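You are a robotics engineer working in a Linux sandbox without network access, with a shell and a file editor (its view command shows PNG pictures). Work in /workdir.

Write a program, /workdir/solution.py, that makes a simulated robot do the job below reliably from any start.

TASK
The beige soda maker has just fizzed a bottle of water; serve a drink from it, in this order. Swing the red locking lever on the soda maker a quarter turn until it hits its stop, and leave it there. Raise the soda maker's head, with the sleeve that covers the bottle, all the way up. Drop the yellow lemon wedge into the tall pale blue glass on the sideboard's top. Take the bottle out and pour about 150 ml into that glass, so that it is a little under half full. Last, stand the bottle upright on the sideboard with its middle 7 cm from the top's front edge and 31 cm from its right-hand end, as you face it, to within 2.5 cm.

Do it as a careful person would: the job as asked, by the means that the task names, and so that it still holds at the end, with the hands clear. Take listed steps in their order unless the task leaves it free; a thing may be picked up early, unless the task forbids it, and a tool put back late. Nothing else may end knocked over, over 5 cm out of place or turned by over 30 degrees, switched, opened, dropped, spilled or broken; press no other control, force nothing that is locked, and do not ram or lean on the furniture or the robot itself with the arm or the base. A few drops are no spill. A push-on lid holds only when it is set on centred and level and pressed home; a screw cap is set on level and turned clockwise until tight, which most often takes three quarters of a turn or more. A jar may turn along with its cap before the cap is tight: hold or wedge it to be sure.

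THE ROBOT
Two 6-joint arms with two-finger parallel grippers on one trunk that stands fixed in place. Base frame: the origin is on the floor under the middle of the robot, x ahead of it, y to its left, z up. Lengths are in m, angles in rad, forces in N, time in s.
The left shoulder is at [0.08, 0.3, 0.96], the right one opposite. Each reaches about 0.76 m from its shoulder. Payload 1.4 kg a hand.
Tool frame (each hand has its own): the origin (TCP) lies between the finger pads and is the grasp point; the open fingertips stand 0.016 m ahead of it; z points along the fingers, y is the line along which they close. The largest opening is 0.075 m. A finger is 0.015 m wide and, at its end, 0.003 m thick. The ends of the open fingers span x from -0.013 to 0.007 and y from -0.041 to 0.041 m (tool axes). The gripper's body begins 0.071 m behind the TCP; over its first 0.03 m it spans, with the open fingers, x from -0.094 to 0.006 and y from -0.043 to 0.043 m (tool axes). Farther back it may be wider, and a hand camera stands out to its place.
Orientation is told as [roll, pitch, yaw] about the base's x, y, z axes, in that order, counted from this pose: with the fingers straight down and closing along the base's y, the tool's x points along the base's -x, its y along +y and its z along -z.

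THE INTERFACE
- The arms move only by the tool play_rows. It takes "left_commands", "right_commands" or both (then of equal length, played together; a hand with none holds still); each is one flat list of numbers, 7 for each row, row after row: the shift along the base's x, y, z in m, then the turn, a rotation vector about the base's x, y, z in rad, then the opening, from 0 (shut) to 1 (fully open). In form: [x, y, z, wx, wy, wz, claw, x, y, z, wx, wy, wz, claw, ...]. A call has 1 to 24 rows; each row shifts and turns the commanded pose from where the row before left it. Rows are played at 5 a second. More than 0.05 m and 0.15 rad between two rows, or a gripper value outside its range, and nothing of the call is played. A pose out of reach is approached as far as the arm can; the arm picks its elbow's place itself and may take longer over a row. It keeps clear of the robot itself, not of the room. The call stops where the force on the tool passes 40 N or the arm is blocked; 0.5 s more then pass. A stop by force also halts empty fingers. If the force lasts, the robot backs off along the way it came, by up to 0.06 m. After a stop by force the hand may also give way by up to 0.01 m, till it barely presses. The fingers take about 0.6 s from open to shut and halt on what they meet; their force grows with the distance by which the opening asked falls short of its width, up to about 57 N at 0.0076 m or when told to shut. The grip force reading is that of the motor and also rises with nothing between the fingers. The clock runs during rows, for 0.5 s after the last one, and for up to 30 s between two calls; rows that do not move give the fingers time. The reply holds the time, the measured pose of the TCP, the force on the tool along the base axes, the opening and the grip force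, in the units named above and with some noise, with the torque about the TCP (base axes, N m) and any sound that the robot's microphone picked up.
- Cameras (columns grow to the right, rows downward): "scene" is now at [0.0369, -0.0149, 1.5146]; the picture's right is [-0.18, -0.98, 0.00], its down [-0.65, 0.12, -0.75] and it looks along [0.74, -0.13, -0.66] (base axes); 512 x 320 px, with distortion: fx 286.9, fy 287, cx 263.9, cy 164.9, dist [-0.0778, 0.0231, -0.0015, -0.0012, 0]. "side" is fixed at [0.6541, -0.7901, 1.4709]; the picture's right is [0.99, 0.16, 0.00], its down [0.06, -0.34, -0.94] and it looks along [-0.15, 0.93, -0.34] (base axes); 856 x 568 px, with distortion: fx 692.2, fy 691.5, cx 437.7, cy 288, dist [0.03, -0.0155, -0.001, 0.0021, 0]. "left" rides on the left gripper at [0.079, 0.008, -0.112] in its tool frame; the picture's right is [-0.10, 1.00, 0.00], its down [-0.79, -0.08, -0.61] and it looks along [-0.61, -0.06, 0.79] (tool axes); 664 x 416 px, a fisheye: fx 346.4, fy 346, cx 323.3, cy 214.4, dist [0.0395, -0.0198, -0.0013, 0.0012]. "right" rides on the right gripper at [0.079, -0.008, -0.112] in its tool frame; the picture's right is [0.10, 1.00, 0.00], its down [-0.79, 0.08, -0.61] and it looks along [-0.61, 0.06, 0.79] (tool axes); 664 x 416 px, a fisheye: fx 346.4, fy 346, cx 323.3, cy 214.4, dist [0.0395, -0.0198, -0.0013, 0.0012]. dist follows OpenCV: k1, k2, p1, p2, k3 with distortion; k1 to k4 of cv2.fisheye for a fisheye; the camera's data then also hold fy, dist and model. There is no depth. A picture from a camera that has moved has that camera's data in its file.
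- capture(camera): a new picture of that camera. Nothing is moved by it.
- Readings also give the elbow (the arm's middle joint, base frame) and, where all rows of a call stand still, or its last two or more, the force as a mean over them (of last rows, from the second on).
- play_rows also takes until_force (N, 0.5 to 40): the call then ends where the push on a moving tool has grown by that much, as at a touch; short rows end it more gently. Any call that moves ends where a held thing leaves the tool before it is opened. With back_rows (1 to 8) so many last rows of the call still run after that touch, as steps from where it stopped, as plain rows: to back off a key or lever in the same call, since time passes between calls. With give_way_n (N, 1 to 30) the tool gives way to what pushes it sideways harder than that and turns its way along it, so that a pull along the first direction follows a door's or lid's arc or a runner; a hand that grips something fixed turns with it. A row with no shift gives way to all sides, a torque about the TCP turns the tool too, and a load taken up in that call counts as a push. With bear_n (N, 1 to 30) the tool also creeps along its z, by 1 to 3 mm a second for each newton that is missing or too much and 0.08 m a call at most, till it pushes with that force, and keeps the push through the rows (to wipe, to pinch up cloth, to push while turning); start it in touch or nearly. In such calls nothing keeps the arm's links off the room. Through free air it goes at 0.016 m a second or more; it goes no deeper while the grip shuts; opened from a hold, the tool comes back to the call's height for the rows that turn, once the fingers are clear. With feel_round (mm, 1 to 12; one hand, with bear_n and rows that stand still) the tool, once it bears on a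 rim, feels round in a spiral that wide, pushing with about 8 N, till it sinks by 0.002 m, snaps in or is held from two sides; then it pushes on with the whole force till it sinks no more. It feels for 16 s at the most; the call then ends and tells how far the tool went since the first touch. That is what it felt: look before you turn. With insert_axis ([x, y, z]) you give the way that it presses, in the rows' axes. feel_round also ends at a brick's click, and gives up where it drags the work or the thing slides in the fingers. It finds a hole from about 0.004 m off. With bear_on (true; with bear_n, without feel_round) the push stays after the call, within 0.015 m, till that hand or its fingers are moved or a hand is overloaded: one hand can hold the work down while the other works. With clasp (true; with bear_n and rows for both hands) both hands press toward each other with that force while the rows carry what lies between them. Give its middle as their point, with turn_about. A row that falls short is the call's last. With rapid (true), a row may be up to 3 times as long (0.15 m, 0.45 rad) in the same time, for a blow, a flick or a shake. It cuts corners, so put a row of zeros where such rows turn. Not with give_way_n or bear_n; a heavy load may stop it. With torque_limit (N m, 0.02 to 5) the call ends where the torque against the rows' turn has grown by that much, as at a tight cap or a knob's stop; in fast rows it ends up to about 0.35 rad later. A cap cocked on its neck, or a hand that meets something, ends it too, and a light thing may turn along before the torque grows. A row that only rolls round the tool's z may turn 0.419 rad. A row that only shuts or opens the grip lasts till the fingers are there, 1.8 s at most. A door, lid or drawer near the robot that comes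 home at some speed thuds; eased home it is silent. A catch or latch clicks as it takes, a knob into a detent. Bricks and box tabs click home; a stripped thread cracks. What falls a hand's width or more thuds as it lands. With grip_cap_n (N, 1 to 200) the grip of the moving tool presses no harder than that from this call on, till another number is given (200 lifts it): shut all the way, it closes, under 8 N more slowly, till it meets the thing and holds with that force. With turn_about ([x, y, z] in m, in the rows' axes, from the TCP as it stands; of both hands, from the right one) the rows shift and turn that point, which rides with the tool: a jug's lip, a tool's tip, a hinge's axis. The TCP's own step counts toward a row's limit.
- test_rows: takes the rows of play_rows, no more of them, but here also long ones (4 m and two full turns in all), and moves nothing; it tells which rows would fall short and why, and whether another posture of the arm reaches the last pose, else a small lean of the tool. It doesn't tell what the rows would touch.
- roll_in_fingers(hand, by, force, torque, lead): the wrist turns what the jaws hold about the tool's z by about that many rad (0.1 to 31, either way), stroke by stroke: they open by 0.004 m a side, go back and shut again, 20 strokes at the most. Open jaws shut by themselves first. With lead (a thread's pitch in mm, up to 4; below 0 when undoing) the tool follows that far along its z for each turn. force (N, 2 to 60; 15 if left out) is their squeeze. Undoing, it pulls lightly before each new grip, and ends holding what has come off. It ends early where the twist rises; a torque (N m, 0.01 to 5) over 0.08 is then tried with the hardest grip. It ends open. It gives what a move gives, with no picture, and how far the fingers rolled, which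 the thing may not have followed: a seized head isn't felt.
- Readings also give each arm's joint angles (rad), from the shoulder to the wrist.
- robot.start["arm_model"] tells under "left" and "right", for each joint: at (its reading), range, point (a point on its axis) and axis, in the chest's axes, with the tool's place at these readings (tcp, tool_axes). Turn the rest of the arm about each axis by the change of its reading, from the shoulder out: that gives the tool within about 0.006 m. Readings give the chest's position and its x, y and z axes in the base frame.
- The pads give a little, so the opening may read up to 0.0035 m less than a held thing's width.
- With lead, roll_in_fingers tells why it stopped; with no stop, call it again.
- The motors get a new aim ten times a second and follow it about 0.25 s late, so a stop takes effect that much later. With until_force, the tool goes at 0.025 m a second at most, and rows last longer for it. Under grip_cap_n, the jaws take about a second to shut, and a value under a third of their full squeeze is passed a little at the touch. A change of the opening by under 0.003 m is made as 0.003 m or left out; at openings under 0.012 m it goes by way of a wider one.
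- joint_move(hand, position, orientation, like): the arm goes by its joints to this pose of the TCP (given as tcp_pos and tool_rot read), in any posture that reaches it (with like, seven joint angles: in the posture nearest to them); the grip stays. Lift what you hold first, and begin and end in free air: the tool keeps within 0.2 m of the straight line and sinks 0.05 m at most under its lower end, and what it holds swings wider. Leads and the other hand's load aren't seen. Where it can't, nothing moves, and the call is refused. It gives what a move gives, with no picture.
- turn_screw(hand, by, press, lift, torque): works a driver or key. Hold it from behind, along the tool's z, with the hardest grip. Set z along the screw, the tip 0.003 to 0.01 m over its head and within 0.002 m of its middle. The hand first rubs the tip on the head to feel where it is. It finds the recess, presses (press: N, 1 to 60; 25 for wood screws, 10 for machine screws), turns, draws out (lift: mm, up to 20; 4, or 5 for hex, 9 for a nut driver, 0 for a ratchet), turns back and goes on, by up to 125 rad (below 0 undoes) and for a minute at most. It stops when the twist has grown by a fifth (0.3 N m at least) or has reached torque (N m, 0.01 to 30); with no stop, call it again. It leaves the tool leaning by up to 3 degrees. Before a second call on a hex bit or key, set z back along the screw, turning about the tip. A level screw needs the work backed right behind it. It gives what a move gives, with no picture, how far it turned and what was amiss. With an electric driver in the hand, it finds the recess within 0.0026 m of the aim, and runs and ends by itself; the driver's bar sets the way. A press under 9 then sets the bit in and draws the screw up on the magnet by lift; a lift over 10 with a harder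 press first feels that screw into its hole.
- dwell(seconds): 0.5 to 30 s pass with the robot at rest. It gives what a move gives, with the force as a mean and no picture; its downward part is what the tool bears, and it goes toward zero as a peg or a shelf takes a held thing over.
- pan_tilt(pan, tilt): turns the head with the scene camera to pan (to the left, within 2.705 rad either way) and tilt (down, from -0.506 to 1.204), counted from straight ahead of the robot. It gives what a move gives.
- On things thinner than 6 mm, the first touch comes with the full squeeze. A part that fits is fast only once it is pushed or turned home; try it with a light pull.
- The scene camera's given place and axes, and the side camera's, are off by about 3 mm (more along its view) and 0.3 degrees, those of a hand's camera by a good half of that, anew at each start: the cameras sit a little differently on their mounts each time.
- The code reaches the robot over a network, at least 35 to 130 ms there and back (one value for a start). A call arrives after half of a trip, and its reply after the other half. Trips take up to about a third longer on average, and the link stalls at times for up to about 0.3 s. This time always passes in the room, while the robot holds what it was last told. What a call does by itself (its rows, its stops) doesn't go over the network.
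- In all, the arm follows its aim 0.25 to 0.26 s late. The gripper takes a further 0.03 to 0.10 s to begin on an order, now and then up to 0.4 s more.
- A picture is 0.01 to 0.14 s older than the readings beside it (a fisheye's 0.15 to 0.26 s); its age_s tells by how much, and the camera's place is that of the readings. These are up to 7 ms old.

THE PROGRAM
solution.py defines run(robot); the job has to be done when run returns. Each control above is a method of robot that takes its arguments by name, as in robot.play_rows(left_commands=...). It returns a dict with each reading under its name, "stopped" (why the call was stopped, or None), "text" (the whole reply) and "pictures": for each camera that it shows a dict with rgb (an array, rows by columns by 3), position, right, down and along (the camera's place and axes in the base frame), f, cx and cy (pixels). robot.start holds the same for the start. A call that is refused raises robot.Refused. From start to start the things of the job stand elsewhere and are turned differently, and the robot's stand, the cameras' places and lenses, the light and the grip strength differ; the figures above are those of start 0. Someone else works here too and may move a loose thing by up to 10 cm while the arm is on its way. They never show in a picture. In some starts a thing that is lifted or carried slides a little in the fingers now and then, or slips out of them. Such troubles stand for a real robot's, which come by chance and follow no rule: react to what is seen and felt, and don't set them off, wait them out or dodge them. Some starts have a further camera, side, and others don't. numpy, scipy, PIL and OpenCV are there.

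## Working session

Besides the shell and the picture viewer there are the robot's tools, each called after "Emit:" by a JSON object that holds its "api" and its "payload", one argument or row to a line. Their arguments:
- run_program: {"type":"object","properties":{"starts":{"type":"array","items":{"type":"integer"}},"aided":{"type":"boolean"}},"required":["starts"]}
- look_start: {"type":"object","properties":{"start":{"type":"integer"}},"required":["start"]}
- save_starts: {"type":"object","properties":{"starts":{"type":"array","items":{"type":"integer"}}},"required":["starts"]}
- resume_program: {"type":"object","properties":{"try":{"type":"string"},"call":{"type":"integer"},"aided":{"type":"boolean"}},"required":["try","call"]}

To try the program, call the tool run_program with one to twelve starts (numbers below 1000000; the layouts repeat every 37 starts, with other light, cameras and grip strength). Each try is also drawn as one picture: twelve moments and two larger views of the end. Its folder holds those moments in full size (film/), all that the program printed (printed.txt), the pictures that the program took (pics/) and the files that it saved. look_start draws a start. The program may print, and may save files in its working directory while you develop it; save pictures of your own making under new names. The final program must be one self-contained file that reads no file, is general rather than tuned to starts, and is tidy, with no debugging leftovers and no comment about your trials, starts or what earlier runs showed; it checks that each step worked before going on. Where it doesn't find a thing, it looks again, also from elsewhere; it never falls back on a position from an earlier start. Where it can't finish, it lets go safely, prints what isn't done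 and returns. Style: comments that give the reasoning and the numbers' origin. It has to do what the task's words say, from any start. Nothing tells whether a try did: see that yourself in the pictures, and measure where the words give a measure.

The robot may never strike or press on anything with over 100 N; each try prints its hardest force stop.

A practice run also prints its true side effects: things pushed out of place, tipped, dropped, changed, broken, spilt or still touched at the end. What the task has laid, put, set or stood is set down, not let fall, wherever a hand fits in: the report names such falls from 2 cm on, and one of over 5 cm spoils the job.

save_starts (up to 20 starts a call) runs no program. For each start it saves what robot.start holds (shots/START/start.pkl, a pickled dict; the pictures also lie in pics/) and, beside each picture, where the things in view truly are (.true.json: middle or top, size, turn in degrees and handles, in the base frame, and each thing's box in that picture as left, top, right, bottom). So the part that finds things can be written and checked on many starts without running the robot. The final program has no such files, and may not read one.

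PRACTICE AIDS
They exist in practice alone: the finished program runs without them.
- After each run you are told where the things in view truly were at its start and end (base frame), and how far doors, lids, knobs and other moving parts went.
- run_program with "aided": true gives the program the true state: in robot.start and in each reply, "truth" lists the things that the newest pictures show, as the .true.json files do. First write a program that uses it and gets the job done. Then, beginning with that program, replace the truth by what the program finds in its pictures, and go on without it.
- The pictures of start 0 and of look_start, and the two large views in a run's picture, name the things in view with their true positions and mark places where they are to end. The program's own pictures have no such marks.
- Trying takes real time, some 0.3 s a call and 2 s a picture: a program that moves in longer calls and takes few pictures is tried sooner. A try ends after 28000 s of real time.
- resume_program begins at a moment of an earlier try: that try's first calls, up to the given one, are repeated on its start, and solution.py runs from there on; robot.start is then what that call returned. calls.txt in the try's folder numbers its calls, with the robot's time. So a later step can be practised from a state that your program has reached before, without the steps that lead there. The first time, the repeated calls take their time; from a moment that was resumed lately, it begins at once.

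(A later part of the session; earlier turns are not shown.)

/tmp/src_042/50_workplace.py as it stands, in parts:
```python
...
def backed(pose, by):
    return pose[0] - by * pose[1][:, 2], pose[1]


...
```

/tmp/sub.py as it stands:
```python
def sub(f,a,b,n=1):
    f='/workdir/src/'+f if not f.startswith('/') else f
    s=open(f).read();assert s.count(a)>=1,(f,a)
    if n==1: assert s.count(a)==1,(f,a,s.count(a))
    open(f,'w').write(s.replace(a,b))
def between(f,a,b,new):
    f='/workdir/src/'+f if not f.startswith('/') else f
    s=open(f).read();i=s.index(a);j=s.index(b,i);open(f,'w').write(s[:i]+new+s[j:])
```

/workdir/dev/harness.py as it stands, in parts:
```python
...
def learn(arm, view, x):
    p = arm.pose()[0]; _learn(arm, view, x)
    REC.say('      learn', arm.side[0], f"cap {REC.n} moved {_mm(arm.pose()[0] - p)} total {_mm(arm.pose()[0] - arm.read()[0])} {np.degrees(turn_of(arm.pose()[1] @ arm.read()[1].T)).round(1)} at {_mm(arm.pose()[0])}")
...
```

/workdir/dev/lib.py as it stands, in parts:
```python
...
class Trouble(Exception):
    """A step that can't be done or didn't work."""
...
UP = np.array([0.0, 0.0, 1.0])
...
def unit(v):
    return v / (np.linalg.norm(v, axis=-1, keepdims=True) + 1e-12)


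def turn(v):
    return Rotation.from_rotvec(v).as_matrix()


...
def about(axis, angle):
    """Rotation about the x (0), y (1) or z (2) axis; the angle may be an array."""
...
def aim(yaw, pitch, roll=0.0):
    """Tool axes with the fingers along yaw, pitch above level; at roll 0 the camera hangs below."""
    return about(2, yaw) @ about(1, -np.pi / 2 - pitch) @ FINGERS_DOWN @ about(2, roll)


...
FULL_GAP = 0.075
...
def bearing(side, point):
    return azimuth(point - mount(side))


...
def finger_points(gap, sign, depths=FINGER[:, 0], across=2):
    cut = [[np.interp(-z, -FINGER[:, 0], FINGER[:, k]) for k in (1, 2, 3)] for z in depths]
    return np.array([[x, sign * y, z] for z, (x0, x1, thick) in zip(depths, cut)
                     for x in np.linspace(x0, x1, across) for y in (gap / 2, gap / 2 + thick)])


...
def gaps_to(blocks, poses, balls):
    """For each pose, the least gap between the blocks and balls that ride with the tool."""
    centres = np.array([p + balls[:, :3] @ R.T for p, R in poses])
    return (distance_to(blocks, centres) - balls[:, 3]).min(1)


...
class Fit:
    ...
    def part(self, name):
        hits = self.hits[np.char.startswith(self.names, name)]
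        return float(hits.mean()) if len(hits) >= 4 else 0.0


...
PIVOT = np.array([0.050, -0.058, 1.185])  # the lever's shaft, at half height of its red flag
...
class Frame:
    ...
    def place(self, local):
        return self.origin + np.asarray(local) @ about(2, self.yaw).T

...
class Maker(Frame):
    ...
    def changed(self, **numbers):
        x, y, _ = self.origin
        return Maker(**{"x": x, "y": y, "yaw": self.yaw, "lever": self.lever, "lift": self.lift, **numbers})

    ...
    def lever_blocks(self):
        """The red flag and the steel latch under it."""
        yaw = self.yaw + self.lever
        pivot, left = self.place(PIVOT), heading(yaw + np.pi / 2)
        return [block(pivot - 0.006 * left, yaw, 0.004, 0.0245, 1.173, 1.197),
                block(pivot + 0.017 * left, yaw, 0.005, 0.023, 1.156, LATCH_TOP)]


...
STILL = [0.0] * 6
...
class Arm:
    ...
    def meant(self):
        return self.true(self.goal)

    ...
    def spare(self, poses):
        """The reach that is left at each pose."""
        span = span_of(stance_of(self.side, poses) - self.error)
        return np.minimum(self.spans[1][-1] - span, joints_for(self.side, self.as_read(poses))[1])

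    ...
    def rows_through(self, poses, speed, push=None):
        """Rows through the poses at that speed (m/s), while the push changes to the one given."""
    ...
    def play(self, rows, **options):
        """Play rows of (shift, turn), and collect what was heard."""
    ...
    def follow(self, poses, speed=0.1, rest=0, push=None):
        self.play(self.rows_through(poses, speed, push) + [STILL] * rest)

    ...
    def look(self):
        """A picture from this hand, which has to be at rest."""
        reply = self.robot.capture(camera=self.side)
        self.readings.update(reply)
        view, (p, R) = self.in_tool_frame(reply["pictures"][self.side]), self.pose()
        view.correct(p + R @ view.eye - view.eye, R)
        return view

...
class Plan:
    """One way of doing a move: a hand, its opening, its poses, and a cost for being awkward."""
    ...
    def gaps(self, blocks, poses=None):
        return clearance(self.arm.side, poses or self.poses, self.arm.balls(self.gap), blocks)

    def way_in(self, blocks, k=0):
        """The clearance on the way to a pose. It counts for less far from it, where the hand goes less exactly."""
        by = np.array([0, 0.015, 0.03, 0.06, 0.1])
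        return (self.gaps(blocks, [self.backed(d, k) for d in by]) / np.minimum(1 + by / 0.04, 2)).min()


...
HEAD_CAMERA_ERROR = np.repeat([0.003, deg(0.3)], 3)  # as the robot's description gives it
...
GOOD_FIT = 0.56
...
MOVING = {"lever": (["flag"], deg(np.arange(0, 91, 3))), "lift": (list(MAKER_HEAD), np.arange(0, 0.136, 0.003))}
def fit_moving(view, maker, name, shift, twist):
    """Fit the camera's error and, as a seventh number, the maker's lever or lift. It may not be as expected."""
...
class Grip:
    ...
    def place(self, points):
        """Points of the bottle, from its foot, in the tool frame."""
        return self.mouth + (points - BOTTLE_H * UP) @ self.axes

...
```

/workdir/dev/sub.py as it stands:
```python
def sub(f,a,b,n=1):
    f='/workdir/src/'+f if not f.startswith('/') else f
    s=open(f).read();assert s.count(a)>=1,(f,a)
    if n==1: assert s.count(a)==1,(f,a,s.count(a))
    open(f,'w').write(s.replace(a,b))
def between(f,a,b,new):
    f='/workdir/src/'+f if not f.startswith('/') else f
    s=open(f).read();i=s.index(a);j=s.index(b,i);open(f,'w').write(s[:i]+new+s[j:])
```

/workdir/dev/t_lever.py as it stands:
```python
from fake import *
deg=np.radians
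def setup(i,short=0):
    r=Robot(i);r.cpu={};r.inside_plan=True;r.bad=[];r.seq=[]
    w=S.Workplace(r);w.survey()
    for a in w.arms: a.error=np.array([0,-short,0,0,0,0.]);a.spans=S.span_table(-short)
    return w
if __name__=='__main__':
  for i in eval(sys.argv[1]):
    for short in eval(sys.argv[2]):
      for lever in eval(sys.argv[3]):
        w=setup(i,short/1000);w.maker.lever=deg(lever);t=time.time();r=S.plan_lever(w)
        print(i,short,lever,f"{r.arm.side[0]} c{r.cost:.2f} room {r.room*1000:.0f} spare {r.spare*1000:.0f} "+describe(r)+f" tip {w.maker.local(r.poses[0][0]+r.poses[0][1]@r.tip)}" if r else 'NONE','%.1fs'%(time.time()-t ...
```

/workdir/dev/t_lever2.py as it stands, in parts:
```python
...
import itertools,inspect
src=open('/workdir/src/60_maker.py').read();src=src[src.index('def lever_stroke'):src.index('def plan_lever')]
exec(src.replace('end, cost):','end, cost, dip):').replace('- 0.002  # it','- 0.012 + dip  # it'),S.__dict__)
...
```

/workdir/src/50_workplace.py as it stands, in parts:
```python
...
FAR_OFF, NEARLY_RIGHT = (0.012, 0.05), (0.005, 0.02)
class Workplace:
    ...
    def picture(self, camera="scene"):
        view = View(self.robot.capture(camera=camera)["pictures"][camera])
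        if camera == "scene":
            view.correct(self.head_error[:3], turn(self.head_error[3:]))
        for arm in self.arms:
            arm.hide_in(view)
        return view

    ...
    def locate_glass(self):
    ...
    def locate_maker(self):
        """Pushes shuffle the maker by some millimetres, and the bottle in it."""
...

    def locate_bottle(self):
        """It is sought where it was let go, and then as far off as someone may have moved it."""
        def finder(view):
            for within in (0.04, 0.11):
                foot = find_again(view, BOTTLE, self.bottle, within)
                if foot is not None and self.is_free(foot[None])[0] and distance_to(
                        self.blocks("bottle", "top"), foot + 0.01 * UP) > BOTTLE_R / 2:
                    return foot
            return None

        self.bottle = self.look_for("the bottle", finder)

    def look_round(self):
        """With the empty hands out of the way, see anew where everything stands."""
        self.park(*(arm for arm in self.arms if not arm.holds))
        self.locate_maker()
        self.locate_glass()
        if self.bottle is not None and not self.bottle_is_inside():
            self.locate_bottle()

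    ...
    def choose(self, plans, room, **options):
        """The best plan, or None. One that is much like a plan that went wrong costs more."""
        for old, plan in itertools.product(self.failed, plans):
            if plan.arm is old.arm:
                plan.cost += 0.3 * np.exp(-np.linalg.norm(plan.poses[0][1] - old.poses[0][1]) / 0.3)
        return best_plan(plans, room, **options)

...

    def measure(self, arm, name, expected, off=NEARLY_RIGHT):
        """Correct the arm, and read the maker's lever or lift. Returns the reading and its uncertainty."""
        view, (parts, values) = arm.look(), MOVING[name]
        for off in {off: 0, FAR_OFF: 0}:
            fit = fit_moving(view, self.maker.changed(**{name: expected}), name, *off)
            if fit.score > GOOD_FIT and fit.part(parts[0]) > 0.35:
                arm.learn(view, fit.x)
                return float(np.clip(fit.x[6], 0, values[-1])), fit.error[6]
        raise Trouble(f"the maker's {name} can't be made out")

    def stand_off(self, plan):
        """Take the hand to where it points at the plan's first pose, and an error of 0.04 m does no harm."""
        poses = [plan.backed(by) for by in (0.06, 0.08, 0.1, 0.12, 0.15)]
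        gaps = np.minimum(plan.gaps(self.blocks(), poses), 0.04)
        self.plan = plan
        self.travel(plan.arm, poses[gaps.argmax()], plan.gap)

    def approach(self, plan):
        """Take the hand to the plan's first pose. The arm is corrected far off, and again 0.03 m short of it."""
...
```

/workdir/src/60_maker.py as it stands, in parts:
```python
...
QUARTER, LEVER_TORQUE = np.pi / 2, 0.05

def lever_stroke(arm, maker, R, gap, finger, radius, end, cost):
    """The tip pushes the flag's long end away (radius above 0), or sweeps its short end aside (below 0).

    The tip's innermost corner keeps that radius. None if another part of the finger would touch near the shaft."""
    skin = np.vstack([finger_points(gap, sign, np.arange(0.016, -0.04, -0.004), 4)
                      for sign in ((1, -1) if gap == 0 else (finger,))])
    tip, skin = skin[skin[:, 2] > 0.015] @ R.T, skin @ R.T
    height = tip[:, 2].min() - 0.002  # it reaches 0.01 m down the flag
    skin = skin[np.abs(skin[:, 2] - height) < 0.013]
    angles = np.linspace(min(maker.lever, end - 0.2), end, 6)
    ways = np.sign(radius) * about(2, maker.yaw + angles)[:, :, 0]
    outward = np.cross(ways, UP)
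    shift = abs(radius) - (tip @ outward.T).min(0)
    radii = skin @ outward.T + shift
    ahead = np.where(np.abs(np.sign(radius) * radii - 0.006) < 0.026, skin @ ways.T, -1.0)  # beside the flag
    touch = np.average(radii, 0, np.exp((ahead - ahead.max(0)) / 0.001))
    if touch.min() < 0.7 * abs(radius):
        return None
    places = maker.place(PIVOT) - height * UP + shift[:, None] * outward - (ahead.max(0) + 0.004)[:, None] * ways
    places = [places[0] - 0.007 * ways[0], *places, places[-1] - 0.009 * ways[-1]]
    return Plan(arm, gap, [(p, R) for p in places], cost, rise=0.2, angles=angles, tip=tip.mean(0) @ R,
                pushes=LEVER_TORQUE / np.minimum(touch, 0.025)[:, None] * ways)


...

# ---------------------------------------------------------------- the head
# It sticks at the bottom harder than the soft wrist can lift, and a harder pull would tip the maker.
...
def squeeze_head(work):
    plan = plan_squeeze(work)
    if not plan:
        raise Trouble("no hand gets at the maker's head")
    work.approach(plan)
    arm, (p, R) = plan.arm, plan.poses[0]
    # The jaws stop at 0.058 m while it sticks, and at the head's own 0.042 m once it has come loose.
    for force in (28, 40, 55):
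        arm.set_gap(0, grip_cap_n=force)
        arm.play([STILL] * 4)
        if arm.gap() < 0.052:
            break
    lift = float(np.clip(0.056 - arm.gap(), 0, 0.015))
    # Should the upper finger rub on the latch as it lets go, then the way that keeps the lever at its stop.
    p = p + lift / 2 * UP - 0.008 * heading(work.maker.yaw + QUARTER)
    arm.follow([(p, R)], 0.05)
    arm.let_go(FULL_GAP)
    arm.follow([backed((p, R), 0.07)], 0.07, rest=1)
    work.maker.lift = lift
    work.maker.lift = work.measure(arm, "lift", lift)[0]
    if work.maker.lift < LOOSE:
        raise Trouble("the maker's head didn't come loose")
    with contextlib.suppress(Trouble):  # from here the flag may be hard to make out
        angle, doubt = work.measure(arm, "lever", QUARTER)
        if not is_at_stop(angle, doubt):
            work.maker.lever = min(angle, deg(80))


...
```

```bash
cd /workdir/dev; python3 - <<'E'
from sub import *
m='60_maker.py'
between(m,"def lever_stroke","# ---------------------------------------------------------------- the head",'''def lever_stroke(arm, maker, R, gap, finger, radius, end, dip, cost):
    """The tip pushes the flag's long end away (radius above 0), or sweeps its short end aside (below 0).

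    The tip's innermost corner keeps that radius, and its lowest one dips that far below the flag's top.
    None if another part of the finger would touch near the shaft."""
    skin = np.vstack([finger_points(gap, sign, np.arange(0.016, -0.04, -0.004), 4)
                      for sign in ((1, -1) if gap == 0 else (finger,))])
    tip, skin = skin[skin[:, 2] > 0.015] @ R.T, skin @ R.T
    height = tip[:, 2].min() + dip - 0.012
    skin = skin[np.abs(skin[:, 2] - height) < 0.013]
    angles = np.linspace(min(maker.lever, end - 0.2), end, 6)
    ways = np.sign(radius) * about(2, maker.yaw + angles)[:, :, 0]
    outward = np.cross(ways, UP)
    shift = abs(radius) - (tip @ outward.T).min(0)
    radii = skin @ outward.T + shift
    ahead = np.where(np.abs(np.sign(radius) * radii - 0.006) < 0.026, skin @ ways.T, -1.0)  # beside the flag
    touch = np.average(radii, 0, np.exp((ahead - ahead.max(0)) / 0.001))
    if touch.min() < 0.7 * abs(radius):
        return None
    places = maker.place(PIVOT) - height * UP + shift[:, None] * outward - (ahead.max(0) + 0.004)[:, None] * ways
    places = [places[0] - 0.007 * ways[0], *places, places[-1] - 0.009 * ways[-1]]
    return Plan(arm, gap, [(p, R) for p in places], cost, rise=0.2, angles=angles, tip=tip.mean(0) @ R,
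                pushes=LEVER_TORQUE / np.minimum(touch, 0.025)[:, None] * ways)


def lever_plans(work, tight):
    """Where the hand doesn't get all the way round the long end, the short end has to finish the turn."""
    maker, plans, step = work.maker, [], 1 if tight else 2
    pivot = maker.place(PIVOT)
    strokes = [(0.019, 90, 0.01, 0.0), (0.014, 90, 0.01, 0.25)]  # radius, end, dip and cost
    if maker.lever < deg(42):
        strokes += [(0.019, 62, 0.01, 0.5), (0.019, 52, 0.01, 0.6), (0.014, 52, 0.01, 0.75)]
        strokes += [(0.011, 48, 0.007, 1.1)] * tight
    else:
        strokes += [(-0.010, 90, 0.01, 0.1)] + [(-0.010, 90, 0.007, 0.35), (-0.013, 90, 0.007, 0.7)] * tight
    for arm, off, pitch, roll in itertools.product(work.arms, deg(np.arange(-30, 41, 5 * step)),
                                                   deg(np.arange(0, 28, 4.5 * step)), deg(np.arange(-90, 91, 15 * step))):
        R = aim(bearing(arm.side, pivot) + off, pitch, roll)
        if arm.spare([(pivot - 0.045 * R[:, 2], R)])[0] > 0:
            awkward = 0.1 * abs(off) + 0.2 * pitch
            plans += [lever_stroke(arm, maker, R, gap, finger, radius, deg(end), dip, cost + awkward + gap)
                      for gap, finger in ((0, 1), (FULL_GAP, 1), (FULL_GAP, -1)) for radius, end, dip, cost in strokes]
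    return [plan for plan in plans if plan]


def plan_lever(work):
    """At the end of the arms' reach, more postures are tried, and smaller holds on the flag."""
    blocks = work.blocks("lever")

    def room(plan):
        stroke, balls = plan.poses[1:-1], plan.arm.balls(plan.gap)
        least = plan.gaps(blocks, stroke).min()
        if least > 0:
            passing = [(plan.angles[k], [plan.backed(by, k) for by in (0, 0.015, 0.03)], balls) for k in (0, -1)]
            passing += [(angle, [pose], balls[balls[:, 2] < 0]) for angle, pose in zip(plan.angles, stroke)]
            for angle, poses, own in passing:
                least = min(least, gaps_to(work.maker.changed(lever=angle).lever_blocks(), poses, own).min() + 0.004)
            least = min(least, plan.way_in(blocks), plan.way_in(blocks, -1))
        return least

    plan = work.choose(lever_plans(work, False), room, least_spare=0.012)
    return plan if plan and plan.cost < 1.2 else work.choose(lever_plans(work, True), room, least_spare=0.001)


def swing_lever(work):
    plan = plan_lever(work)
    if not plan:
        raise Trouble("no hand gets at the lever")
    work.approach(plan)
    arm, (_, *stroke, after), end = plan.arm, plan.poses, plan.angles[-1]
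    arm.push_at, rows = plan.tip, []
    for (p, R), push in zip(stroke, plan.pushes):
        rows += arm.rows_through([(p, R)], 0.04, push)
    if end == QUARTER:  # a little farther and 1.5 N harder, to be sure of the stop
        rows += arm.rows_through([(p + 0.002 * unit(push), R)], 0.04, push + 1.5 * unit(push)) + [STILL] * 2
    arm.play(rows + arm.rows_through([(p, R)], 0.04, 0 * UP) + arm.rows_through([after], 0.04) + [STILL])
    arm.follow([plan.backed(0.07, -1)], 0.08, rest=1)
    angle, doubt = work.measure(arm, "lever", end)
    work.maker.lever = QUARTER if end == QUARTER and is_at_stop(angle, doubt) else min(angle, deg(80))
    if work.maker.lever < end - deg(9):
        raise Trouble("the lever didn't go far enough")


def is_at_stop(angle, doubt):
    return angle > QUARTER - deg(3) - min(2 * doubt, deg(10))


''')
sub(m,'''    with contextlib.suppress(Trouble):  # from here the flag may be hard to make out
        angle, doubt = work.measure(arm, "lever", QUARTER)
''','''    with contextlib.suppress(Trouble):  # from here the flag may be hard to make out
        angle, doubt = work.measure(arm, "lever", QUARTER)
''')
w='50_workplace.py'
between(w,"    def measure(self","    def stand_off",'''    def measure(self, arm, name, expected, off=NEARLY_RIGHT):
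        """Correct the arm, and read the maker's lever or lift. Returns the reading and its uncertainty.

        From close by, the head may hide the part. So a second look is taken from farther back."""
        parts, values = MOVING[name]
        for back in (0, 0.07):
            if back:
                arm.follow([backed(arm.meant(), back, 0.4)], 0.08, rest=1)
            view = arm.look()
            for off in {off: 0, FAR_OFF: 0}:
                fit = fit_moving(view, self.maker.changed(**{name: expected}), name, *off)
                if fit.score > GOOD_FIT and fit.part(parts[0]) > 0.35:
                    arm.learn(view, fit.x)
                    return float(np.clip(fit.x[6], 0, values[-1])), fit.error[6]
        raise Trouble(f"the maker's {name} can't be made out")

''')
sub(w,'''        self.locate_maker()
        self.locate_glass()
        if self.bottle''','''        self.locate_maker()
        self.read_lever()
        self.locate_glass()
        if self.bottle''')
sub(w,'''    def locate_bottle(self):''','''    def read_lever(self):
        """The head's camera reads it to within 8 degrees. That tells a lever gone astray, but not one at its stop."""
        fit = fit_moving(self.picture(), self.maker, "lever", *HEAD_CAMERA_ERROR[2:4])
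        if min(fit.score, fit.part("flag")) > GOOD_FIT + 0.1 and abs(fit.x[6] - self.maker.lever) > deg(13):
            self.maker.lever = float(np.clip(fit.x[6], 0, deg(80)))

    def locate_bottle(self):''')
E
cd ..; ./build.sh dev/harness.py; echo "W.read_lever=lambda w:w.picture()" >> dev/fake_patch.py; cd dev; python3 t_lever.py "[13,11,26]" "[0,10,16]" "[0,55,70]" | sed -E 's/F \[.*\] end/end/'
```

```text
built
13 0 0 l c1.29 room 6 spare 17 az -15 pitch 22 wyaw 7 roll 93 gap 0.075  end 52 tip [ 0.036 -0.084  1.188] 24.3s
13 0 55 l c0.72 room 6 spare 19 az -15 pitch 9 wyaw 2 roll 0 gap 0.075  end 90 tip [ 0.049 -0.039  1.194] 2.1s
13 0 70 l c0.66 room 6 spare 22 az -15 pitch 9 wyaw 3 roll 0 gap 0.075  end 90 tip [ 0.044 -0.042  1.194] 2.4s
13 10 0 l c1.87 room 5 spare 6 az -15 pitch 22 wyaw 7 roll 93 gap 0.075  end 52 tip [ 0.036 -0.079  1.188] 20.3s
13 10 55 l c1.11 room 5 spare 9 az -10 pitch 13 wyaw 9 roll 17 gap 0.075  end 90 tip [ 0.051 -0.037  1.194] 17.3s
13 10 70 l c1.16 room 3 spare 12 az -25 pitch 9 wyaw -11 roll -2 gap 0.075  end 90 tip [ 0.044 -0.042  1.194] 1.3s
13 16 0 l c2.85 room 2 spare 2 az -20 pitch 22 wyaw -1 roll 75 gap 0.075  end 48 tip [ 0.035 -0.076  1.193] 11.0s
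13 16 55 l c1.96 room 1 spare 2 az -15 pitch 13 wyaw 2 roll 1 gap 0.075  end 90 tip [ 0.049 -0.039  1.194] 13.2s
13 16 70 l c1.45 room 5 spare 2 az -10 pitch 13 wyaw 10 roll 17 gap 0.075  end 90 tip [ 0.044 -0.041  1.194] 12.0s
11 0 0 l c1.49 room 7 spare 9 az -14 pitch 22 wyaw 13 roll 96 gap 0.075  end 52 tip [ 0.037 -0.084  1.188] 17.9s
11 0 55 l c0.82 room 6 spare 15 az -14 pitch 9 wyaw 9 roll 1 gap 0.075  end 90 tip [ 0.049 -0.039  1.194] 21.3s
11 0 70 l c0.67 room 6 spare 22 az -19 pitch 9 wyaw 3 roll 0 gap 0.075  end 90 tip [ 0.044 -0.042  1.194] 1.6s
11 10 0 l c2.11 room 5 spare 2 az -19 pitch 18 wyaw 6 roll 77 gap 0.075  end 52 tip [ 0.036 -0.079  1.19 ] 16.2s
11 10 55 l c1.45 room 5 spare 2 az -9 pitch 13 wyaw 16 roll 19 gap 0.075  end 90 tip [ 0.051 -0.037  1.194] 22.2s
11 10 70 l c1.04 room 6 spare 8 az -19 pitch 9 wyaw 3 roll 0 gap 0.075  end 90 tip [ 0.044 -0.042  1.194] 22.2s
11 16 0 NONE 16.0s
11 16 55 l c2.24 room 1 spare 5 az -14 pitch 18 wyaw 10 roll 18 gap 0.075  end 90 tip [ 0.045 -0.039  1.197] 20.8s
11 16 70 l c1.62 room 1 spare 8 az -24 pitch 13 wyaw -4 roll -1 gap 0.075  end 90 tip [ 0.043 -0.042  1.194] 18.9s
26 0 0 l c0.82 room 8 spare 29 az -8 pitch 9 wyaw 16 roll 3 gap 0.000  end 62 tip [ 0.037 -0.08   1.194] 5.2s
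26 0 55 l c0.55 room 6 spare 46 az -8 pitch 9 wyaw 16 roll 3 gap 0.075  end 90 tip [ 0.049 -0.038  1.194] 4.2s
26 0 70 l c0.32 room 9 spare 38 az -8 pitch -0 wyaw 9 roll -30 gap 0.000  end 90 tip [ 0.046 -0.035  1.195] 4.1s
26 10 0 l c0.97 room 10 spare 21 az -8 pitch 18 wyaw 21 roll 97 gap 0.075  end 62 tip [ 0.037 -0.084  1.188] 4.7s
26 10 55 l c0.60 room 6 spare 31 az -8 pitch 9 wyaw 16 roll 3 gap 0.075  end 90 tip [ 0.049 -0.038  1.194] 3.6s
26 10 70 l c0.41 room 9 spare 24 az -8 pitch -0 wyaw 9 roll -30 gap 0.000  end 90 tip [ 0.046 -0.035  1.195] 3.3s
26 16 0 l c1.10 room 7 spare 21 az -13 pitch 22 wyaw 14 roll 96 gap 0.075  end 62 tip [ 0.037 -0.084  1.188] 23.2s
26 16 55 l c0.72 room 6 spare 20 az -8 pitch 9 wyaw 16 roll 3 gap 0.075  end 90 tip [ 0.049 -0.038  1.194] 1.5s
26 16 70 l c0.57 room 6 spare 33 az -18 pitch 9 wyaw 3 roll 0 gap 0.075  end 90 tip [ 0.044 -0.042  1.194] 1.6s
```

```bash
cd /workdir; ls; wc -l src/*.py; cat build.sh; cat dev/extra.py; cat dev/harness.py
```

```text
__pycache__
build.sh
dev
geo.py
mont.py
pics
runs
shots
solution.py
src
src_036
start0
tab.py
v
   235 src/10_geom.py
   270 src/20_vision.py
   113 src/25_things.py
   308 src/30_arm.py
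   187 src/40_finding.py
   264 src/50_workplace.py
   190 src/60_maker.py
   214 src/70_lemon.py
   271 src/80_bottle.py
    62 src/90_run.py
  2114 total
#!/bin/bash
# build.sh extra.py : the program + development harness ; build.sh : the final program
cd /workdir
cat src/*.py > /tmp/final.py; cp /tmp/final.py dev/lib.py
cat /tmp/final.py "$@" > solution.py
python3 -m py_compile solution.py && echo built


# ================================================================ development harness
import sys, time, pickle, traceback, copy
sys.path.insert(0, '/workdir/dev')
from rec import Rec
_run = run
REC = None
def _mm(v): return np.round(np.asarray(v) * 1000).astype(int)
def _truth():
    T = REC.T; out = []
    if 'soda maker catch' in T: out.append(f"lever {T['soda maker catch']['now']:.0f} pivot {_mm(T['soda maker catch']['pivot'][:2])}")
    if 'soda maker head' in T: out.append(f"lift {135 - 1000 * T['soda maker head']['now']:.0f}")
    for n in ('lemon wedge', 'tall glass', 'soda bottle'):
        if n in T: out.append(f"{n.split()[-1]} {_mm(T[n]['centre'])}")
    return ' '.join(out)
def _describe(r):
    p, Rm = r.poses[0]; z = Rm[:, 2]; st = stance_of(r.arm.side, [r.poses[0]])[0]
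    return (f"{r.arm.side[0]} c{r.cost:.2f} room {r.room*1000:.0f} spare {r.spare*1000:.0f} p {_mm(p)} az {np.degrees(azimuth(z)):.0f} pitch {np.degrees(np.arcsin(z[2])):.0f} wyaw {np.degrees(st[4]):.0f} roll {np.degrees(st[5]):.0f} gap {r.gap:.3f} "
            + ' '.join(f"{k}={np.round(getattr(r, k), 3)}" for k in ('margin', 'width', 'hand') if hasattr(r, k)) + (f' F {np.linalg.norm(r.pushes, axis=1).round(1)}' if hasattr(r, 'pushes') else '') + (f" end {np.degrees(r.angles[-1]):.0f}" if hasattr(r, 'angles') else ''))
_depth = [0]
def _wrap_plan(name):
    f = globals()[name]
    def g(*a, **k):
        _depth[0] += 1
        try: r = f(*a, **k)
        finally: _depth[0] -= 1
        if not _depth[0]: REC.say(' ', name, _describe(r) if r else 'NONE')
        return r
    globals()[name] = g
for _n in [n for n in list(globals()) if n.startswith('plan_')]: _wrap_plan(_n)
def _wrap(owner, name, show=None, tag=False):
    f = getattr(owner, name, None) if owner else globals().get(name)
    if f is None: return
    def g(*a, **k):
        old = REC.tag
        if tag: REC.tag = name
        try: r = f(*a, **k)
        finally: REC.tag = old
        if show:
            s = show(r, *a)
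            if s: REC.say('   ', name, s)
        return r
    setattr(owner, name, g) if owner else globals().__setitem__(name, g)
def _fit(r, *a): return f"score {r.score:.2f} n {len(r.hits)} shift {_mm(r.x[:3])} turn {np.degrees(r.x[3:6]).round(1)}" + (f" value {r.x[6]:.4f} +- {r.error[6]:.4f} part {r.part('flag'):.2f} {r.part('head'):.2f} | {_truth()}" if len(r.x) > 6 and r.error is not None else '')
_wrap(None, 'camera_error', _fit); _wrap(None, 'fit_moving', _fit)
_learn = Arm.learn
def learn(arm, view, x):
    p = arm.pose()[0]; _learn(arm, view, x)
    REC.say('      learn', arm.side[0], f"cap {REC.n} moved {_mm(arm.pose()[0] - p)} total {_mm(arm.pose()[0] - arm.read()[0])} {np.degrees(turn_of(arm.pose()[1] @ arm.read()[1].T)).round(1)} at {_mm(arm.pose()[0])}")
Arm.learn = learn
_wrap(Arm, 'trim', lambda r, arm, *a: f"miss {_mm(arm.miss()[0])} {np.degrees(arm.miss()[1]).round(1)} lead {_mm(arm.lead[0])}")
_wrap(Arm, 'set_gap', lambda r, arm, gap, *a: f"{gap:.3f} -> {arm.gap():.4f} F {arm.value('grasp_force')} miss {_mm(arm.miss()[0])}")
_wrap(None, 'touch_down', lambda r, arm, pose, *a: f"at {_mm(r[0] - pose[0])} miss {_mm(arm.miss()[0])}")
_wrap(None, 'find_lemon', lambda r, *a: f"{r and (_mm(r.origin), round(np.degrees(r.yaw)))} true {REC.T.get('lemon wedge') and (_mm(REC.T['lemon wedge']['centre']), REC.T['lemon wedge'].get('yaw'))}")
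_wrap(None, 'find_glass', lambda r, *a: f"{None if r is None else _mm(r)} true {REC.T.get('tall glass') and _mm(REC.T['tall glass']['centre'])}")
_wrap(None, 'find_again', lambda r, *a: f"{None if r is None else _mm(r)} | {_truth()}")
_wrap(None, 'bottle_holds', lambda r, *a: f"{r}")
_wrap(None, 'tilt_to', lambda r, work, plan, tilt, *a: f"{np.degrees(tilt):.1f} miss {_mm(plan.arm.miss()[0])} {np.degrees(plan.arm.miss()[1]).round(1)} bottle {REC.T.get('soda bottle', {}).get('tilt', '')}")
_wrap(None, 'watch_glass', lambda r, *a: f"{r and round(r)} cap {REC.n}", True)
_wrap(Workplace, 'locate_glass', lambda r, w: f"floor change {np.subtract(*np.percentile(w.glass_floor - _floor.pop(), [85, 15])) if _floor else 0:.2f}" + (_floor.append(w.glass_floor) or ''))
_floor = []
_wrap(Workplace, 'locate_maker', lambda r, w: f"{_mm(w.maker.place(PIVOT))} {np.degrees(w.maker.yaw):.1f} | {_truth()}")
for _n in ('fix', 'measure', 'fix_by_glass', 'look_for'): _wrap(Workplace, _n, None, True)
for _n in ('sight_lemon',): _wrap(None, _n, None, True)
exec(open('/workdir/dev/extra.py').read())
def _logged(attempt):
    def at(w):
        REC.say('BEGIN', attempt.__name__); WORK[:] = [w]
        try: attempt(w)
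        except Trouble as e: REC.say('TROUBLE', attempt.__name__, e, '|', _truth()); SEQ.append(f"{attempt.__name__}!({e})"); raise
        REC.say('END', attempt.__name__, '|', _truth()); SEQ.append(f"{attempt.__name__[:5]}{REC.last['time_s']:.0f}")
        if attempt.__name__ in ('swing_lever', 'squeeze_head') and 'soda maker catch' in REC.T: SEQ[-1] += f"<{REC.T['soda maker catch']['now']:.0f}>"
    return at
STEPS[:] = [s._replace(attempt=_logged(globals()[s.attempt.__name__])) for s in STEPS[:globals().get('LAST', 9)]]
WORK = []
SEQ = []
def run(robot):
    global REC
    REC = Rec(robot)
    REC.say('START', _truth())
    try: _run(REC)
    except Exception: REC.say(traceback.format_exc()); SEQ.append(traceback.format_exc()[-200:])
    w = WORK and WORK[0]
    if w and w.poured and w.bottle is not None:
        left = bottle_holds(w.picture(), w.bottle)
        SEQ.append(f"| seen {w.poured:.0f} ml, bottle {w.fill + w.poured:.0f} -> {left and round(left)}")
        g = REC.T.get('goal of soda bottle')
        if g: SEQ.append(f"goal err {_mm(w.top.place(GOAL) - g['centre'])[:2]}")
    REC.say('FINISH', _truth())
    print(' '.join(SEQ), f"w{time.time() - REC.t0:.0f}")
_wrap(None, 'sight_grip', lambda r, w, arm: f"mouth {_mm(w.grip.mouth - MOUTH)} swivel {np.degrees(GRIP_PITCH - np.arcsin(w.grip.axes[2, 2])):.1f} gap {arm.gap():.4f} tilt {REC.T.get('soda bottle', {}).get('tilt', '')}", True)
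```

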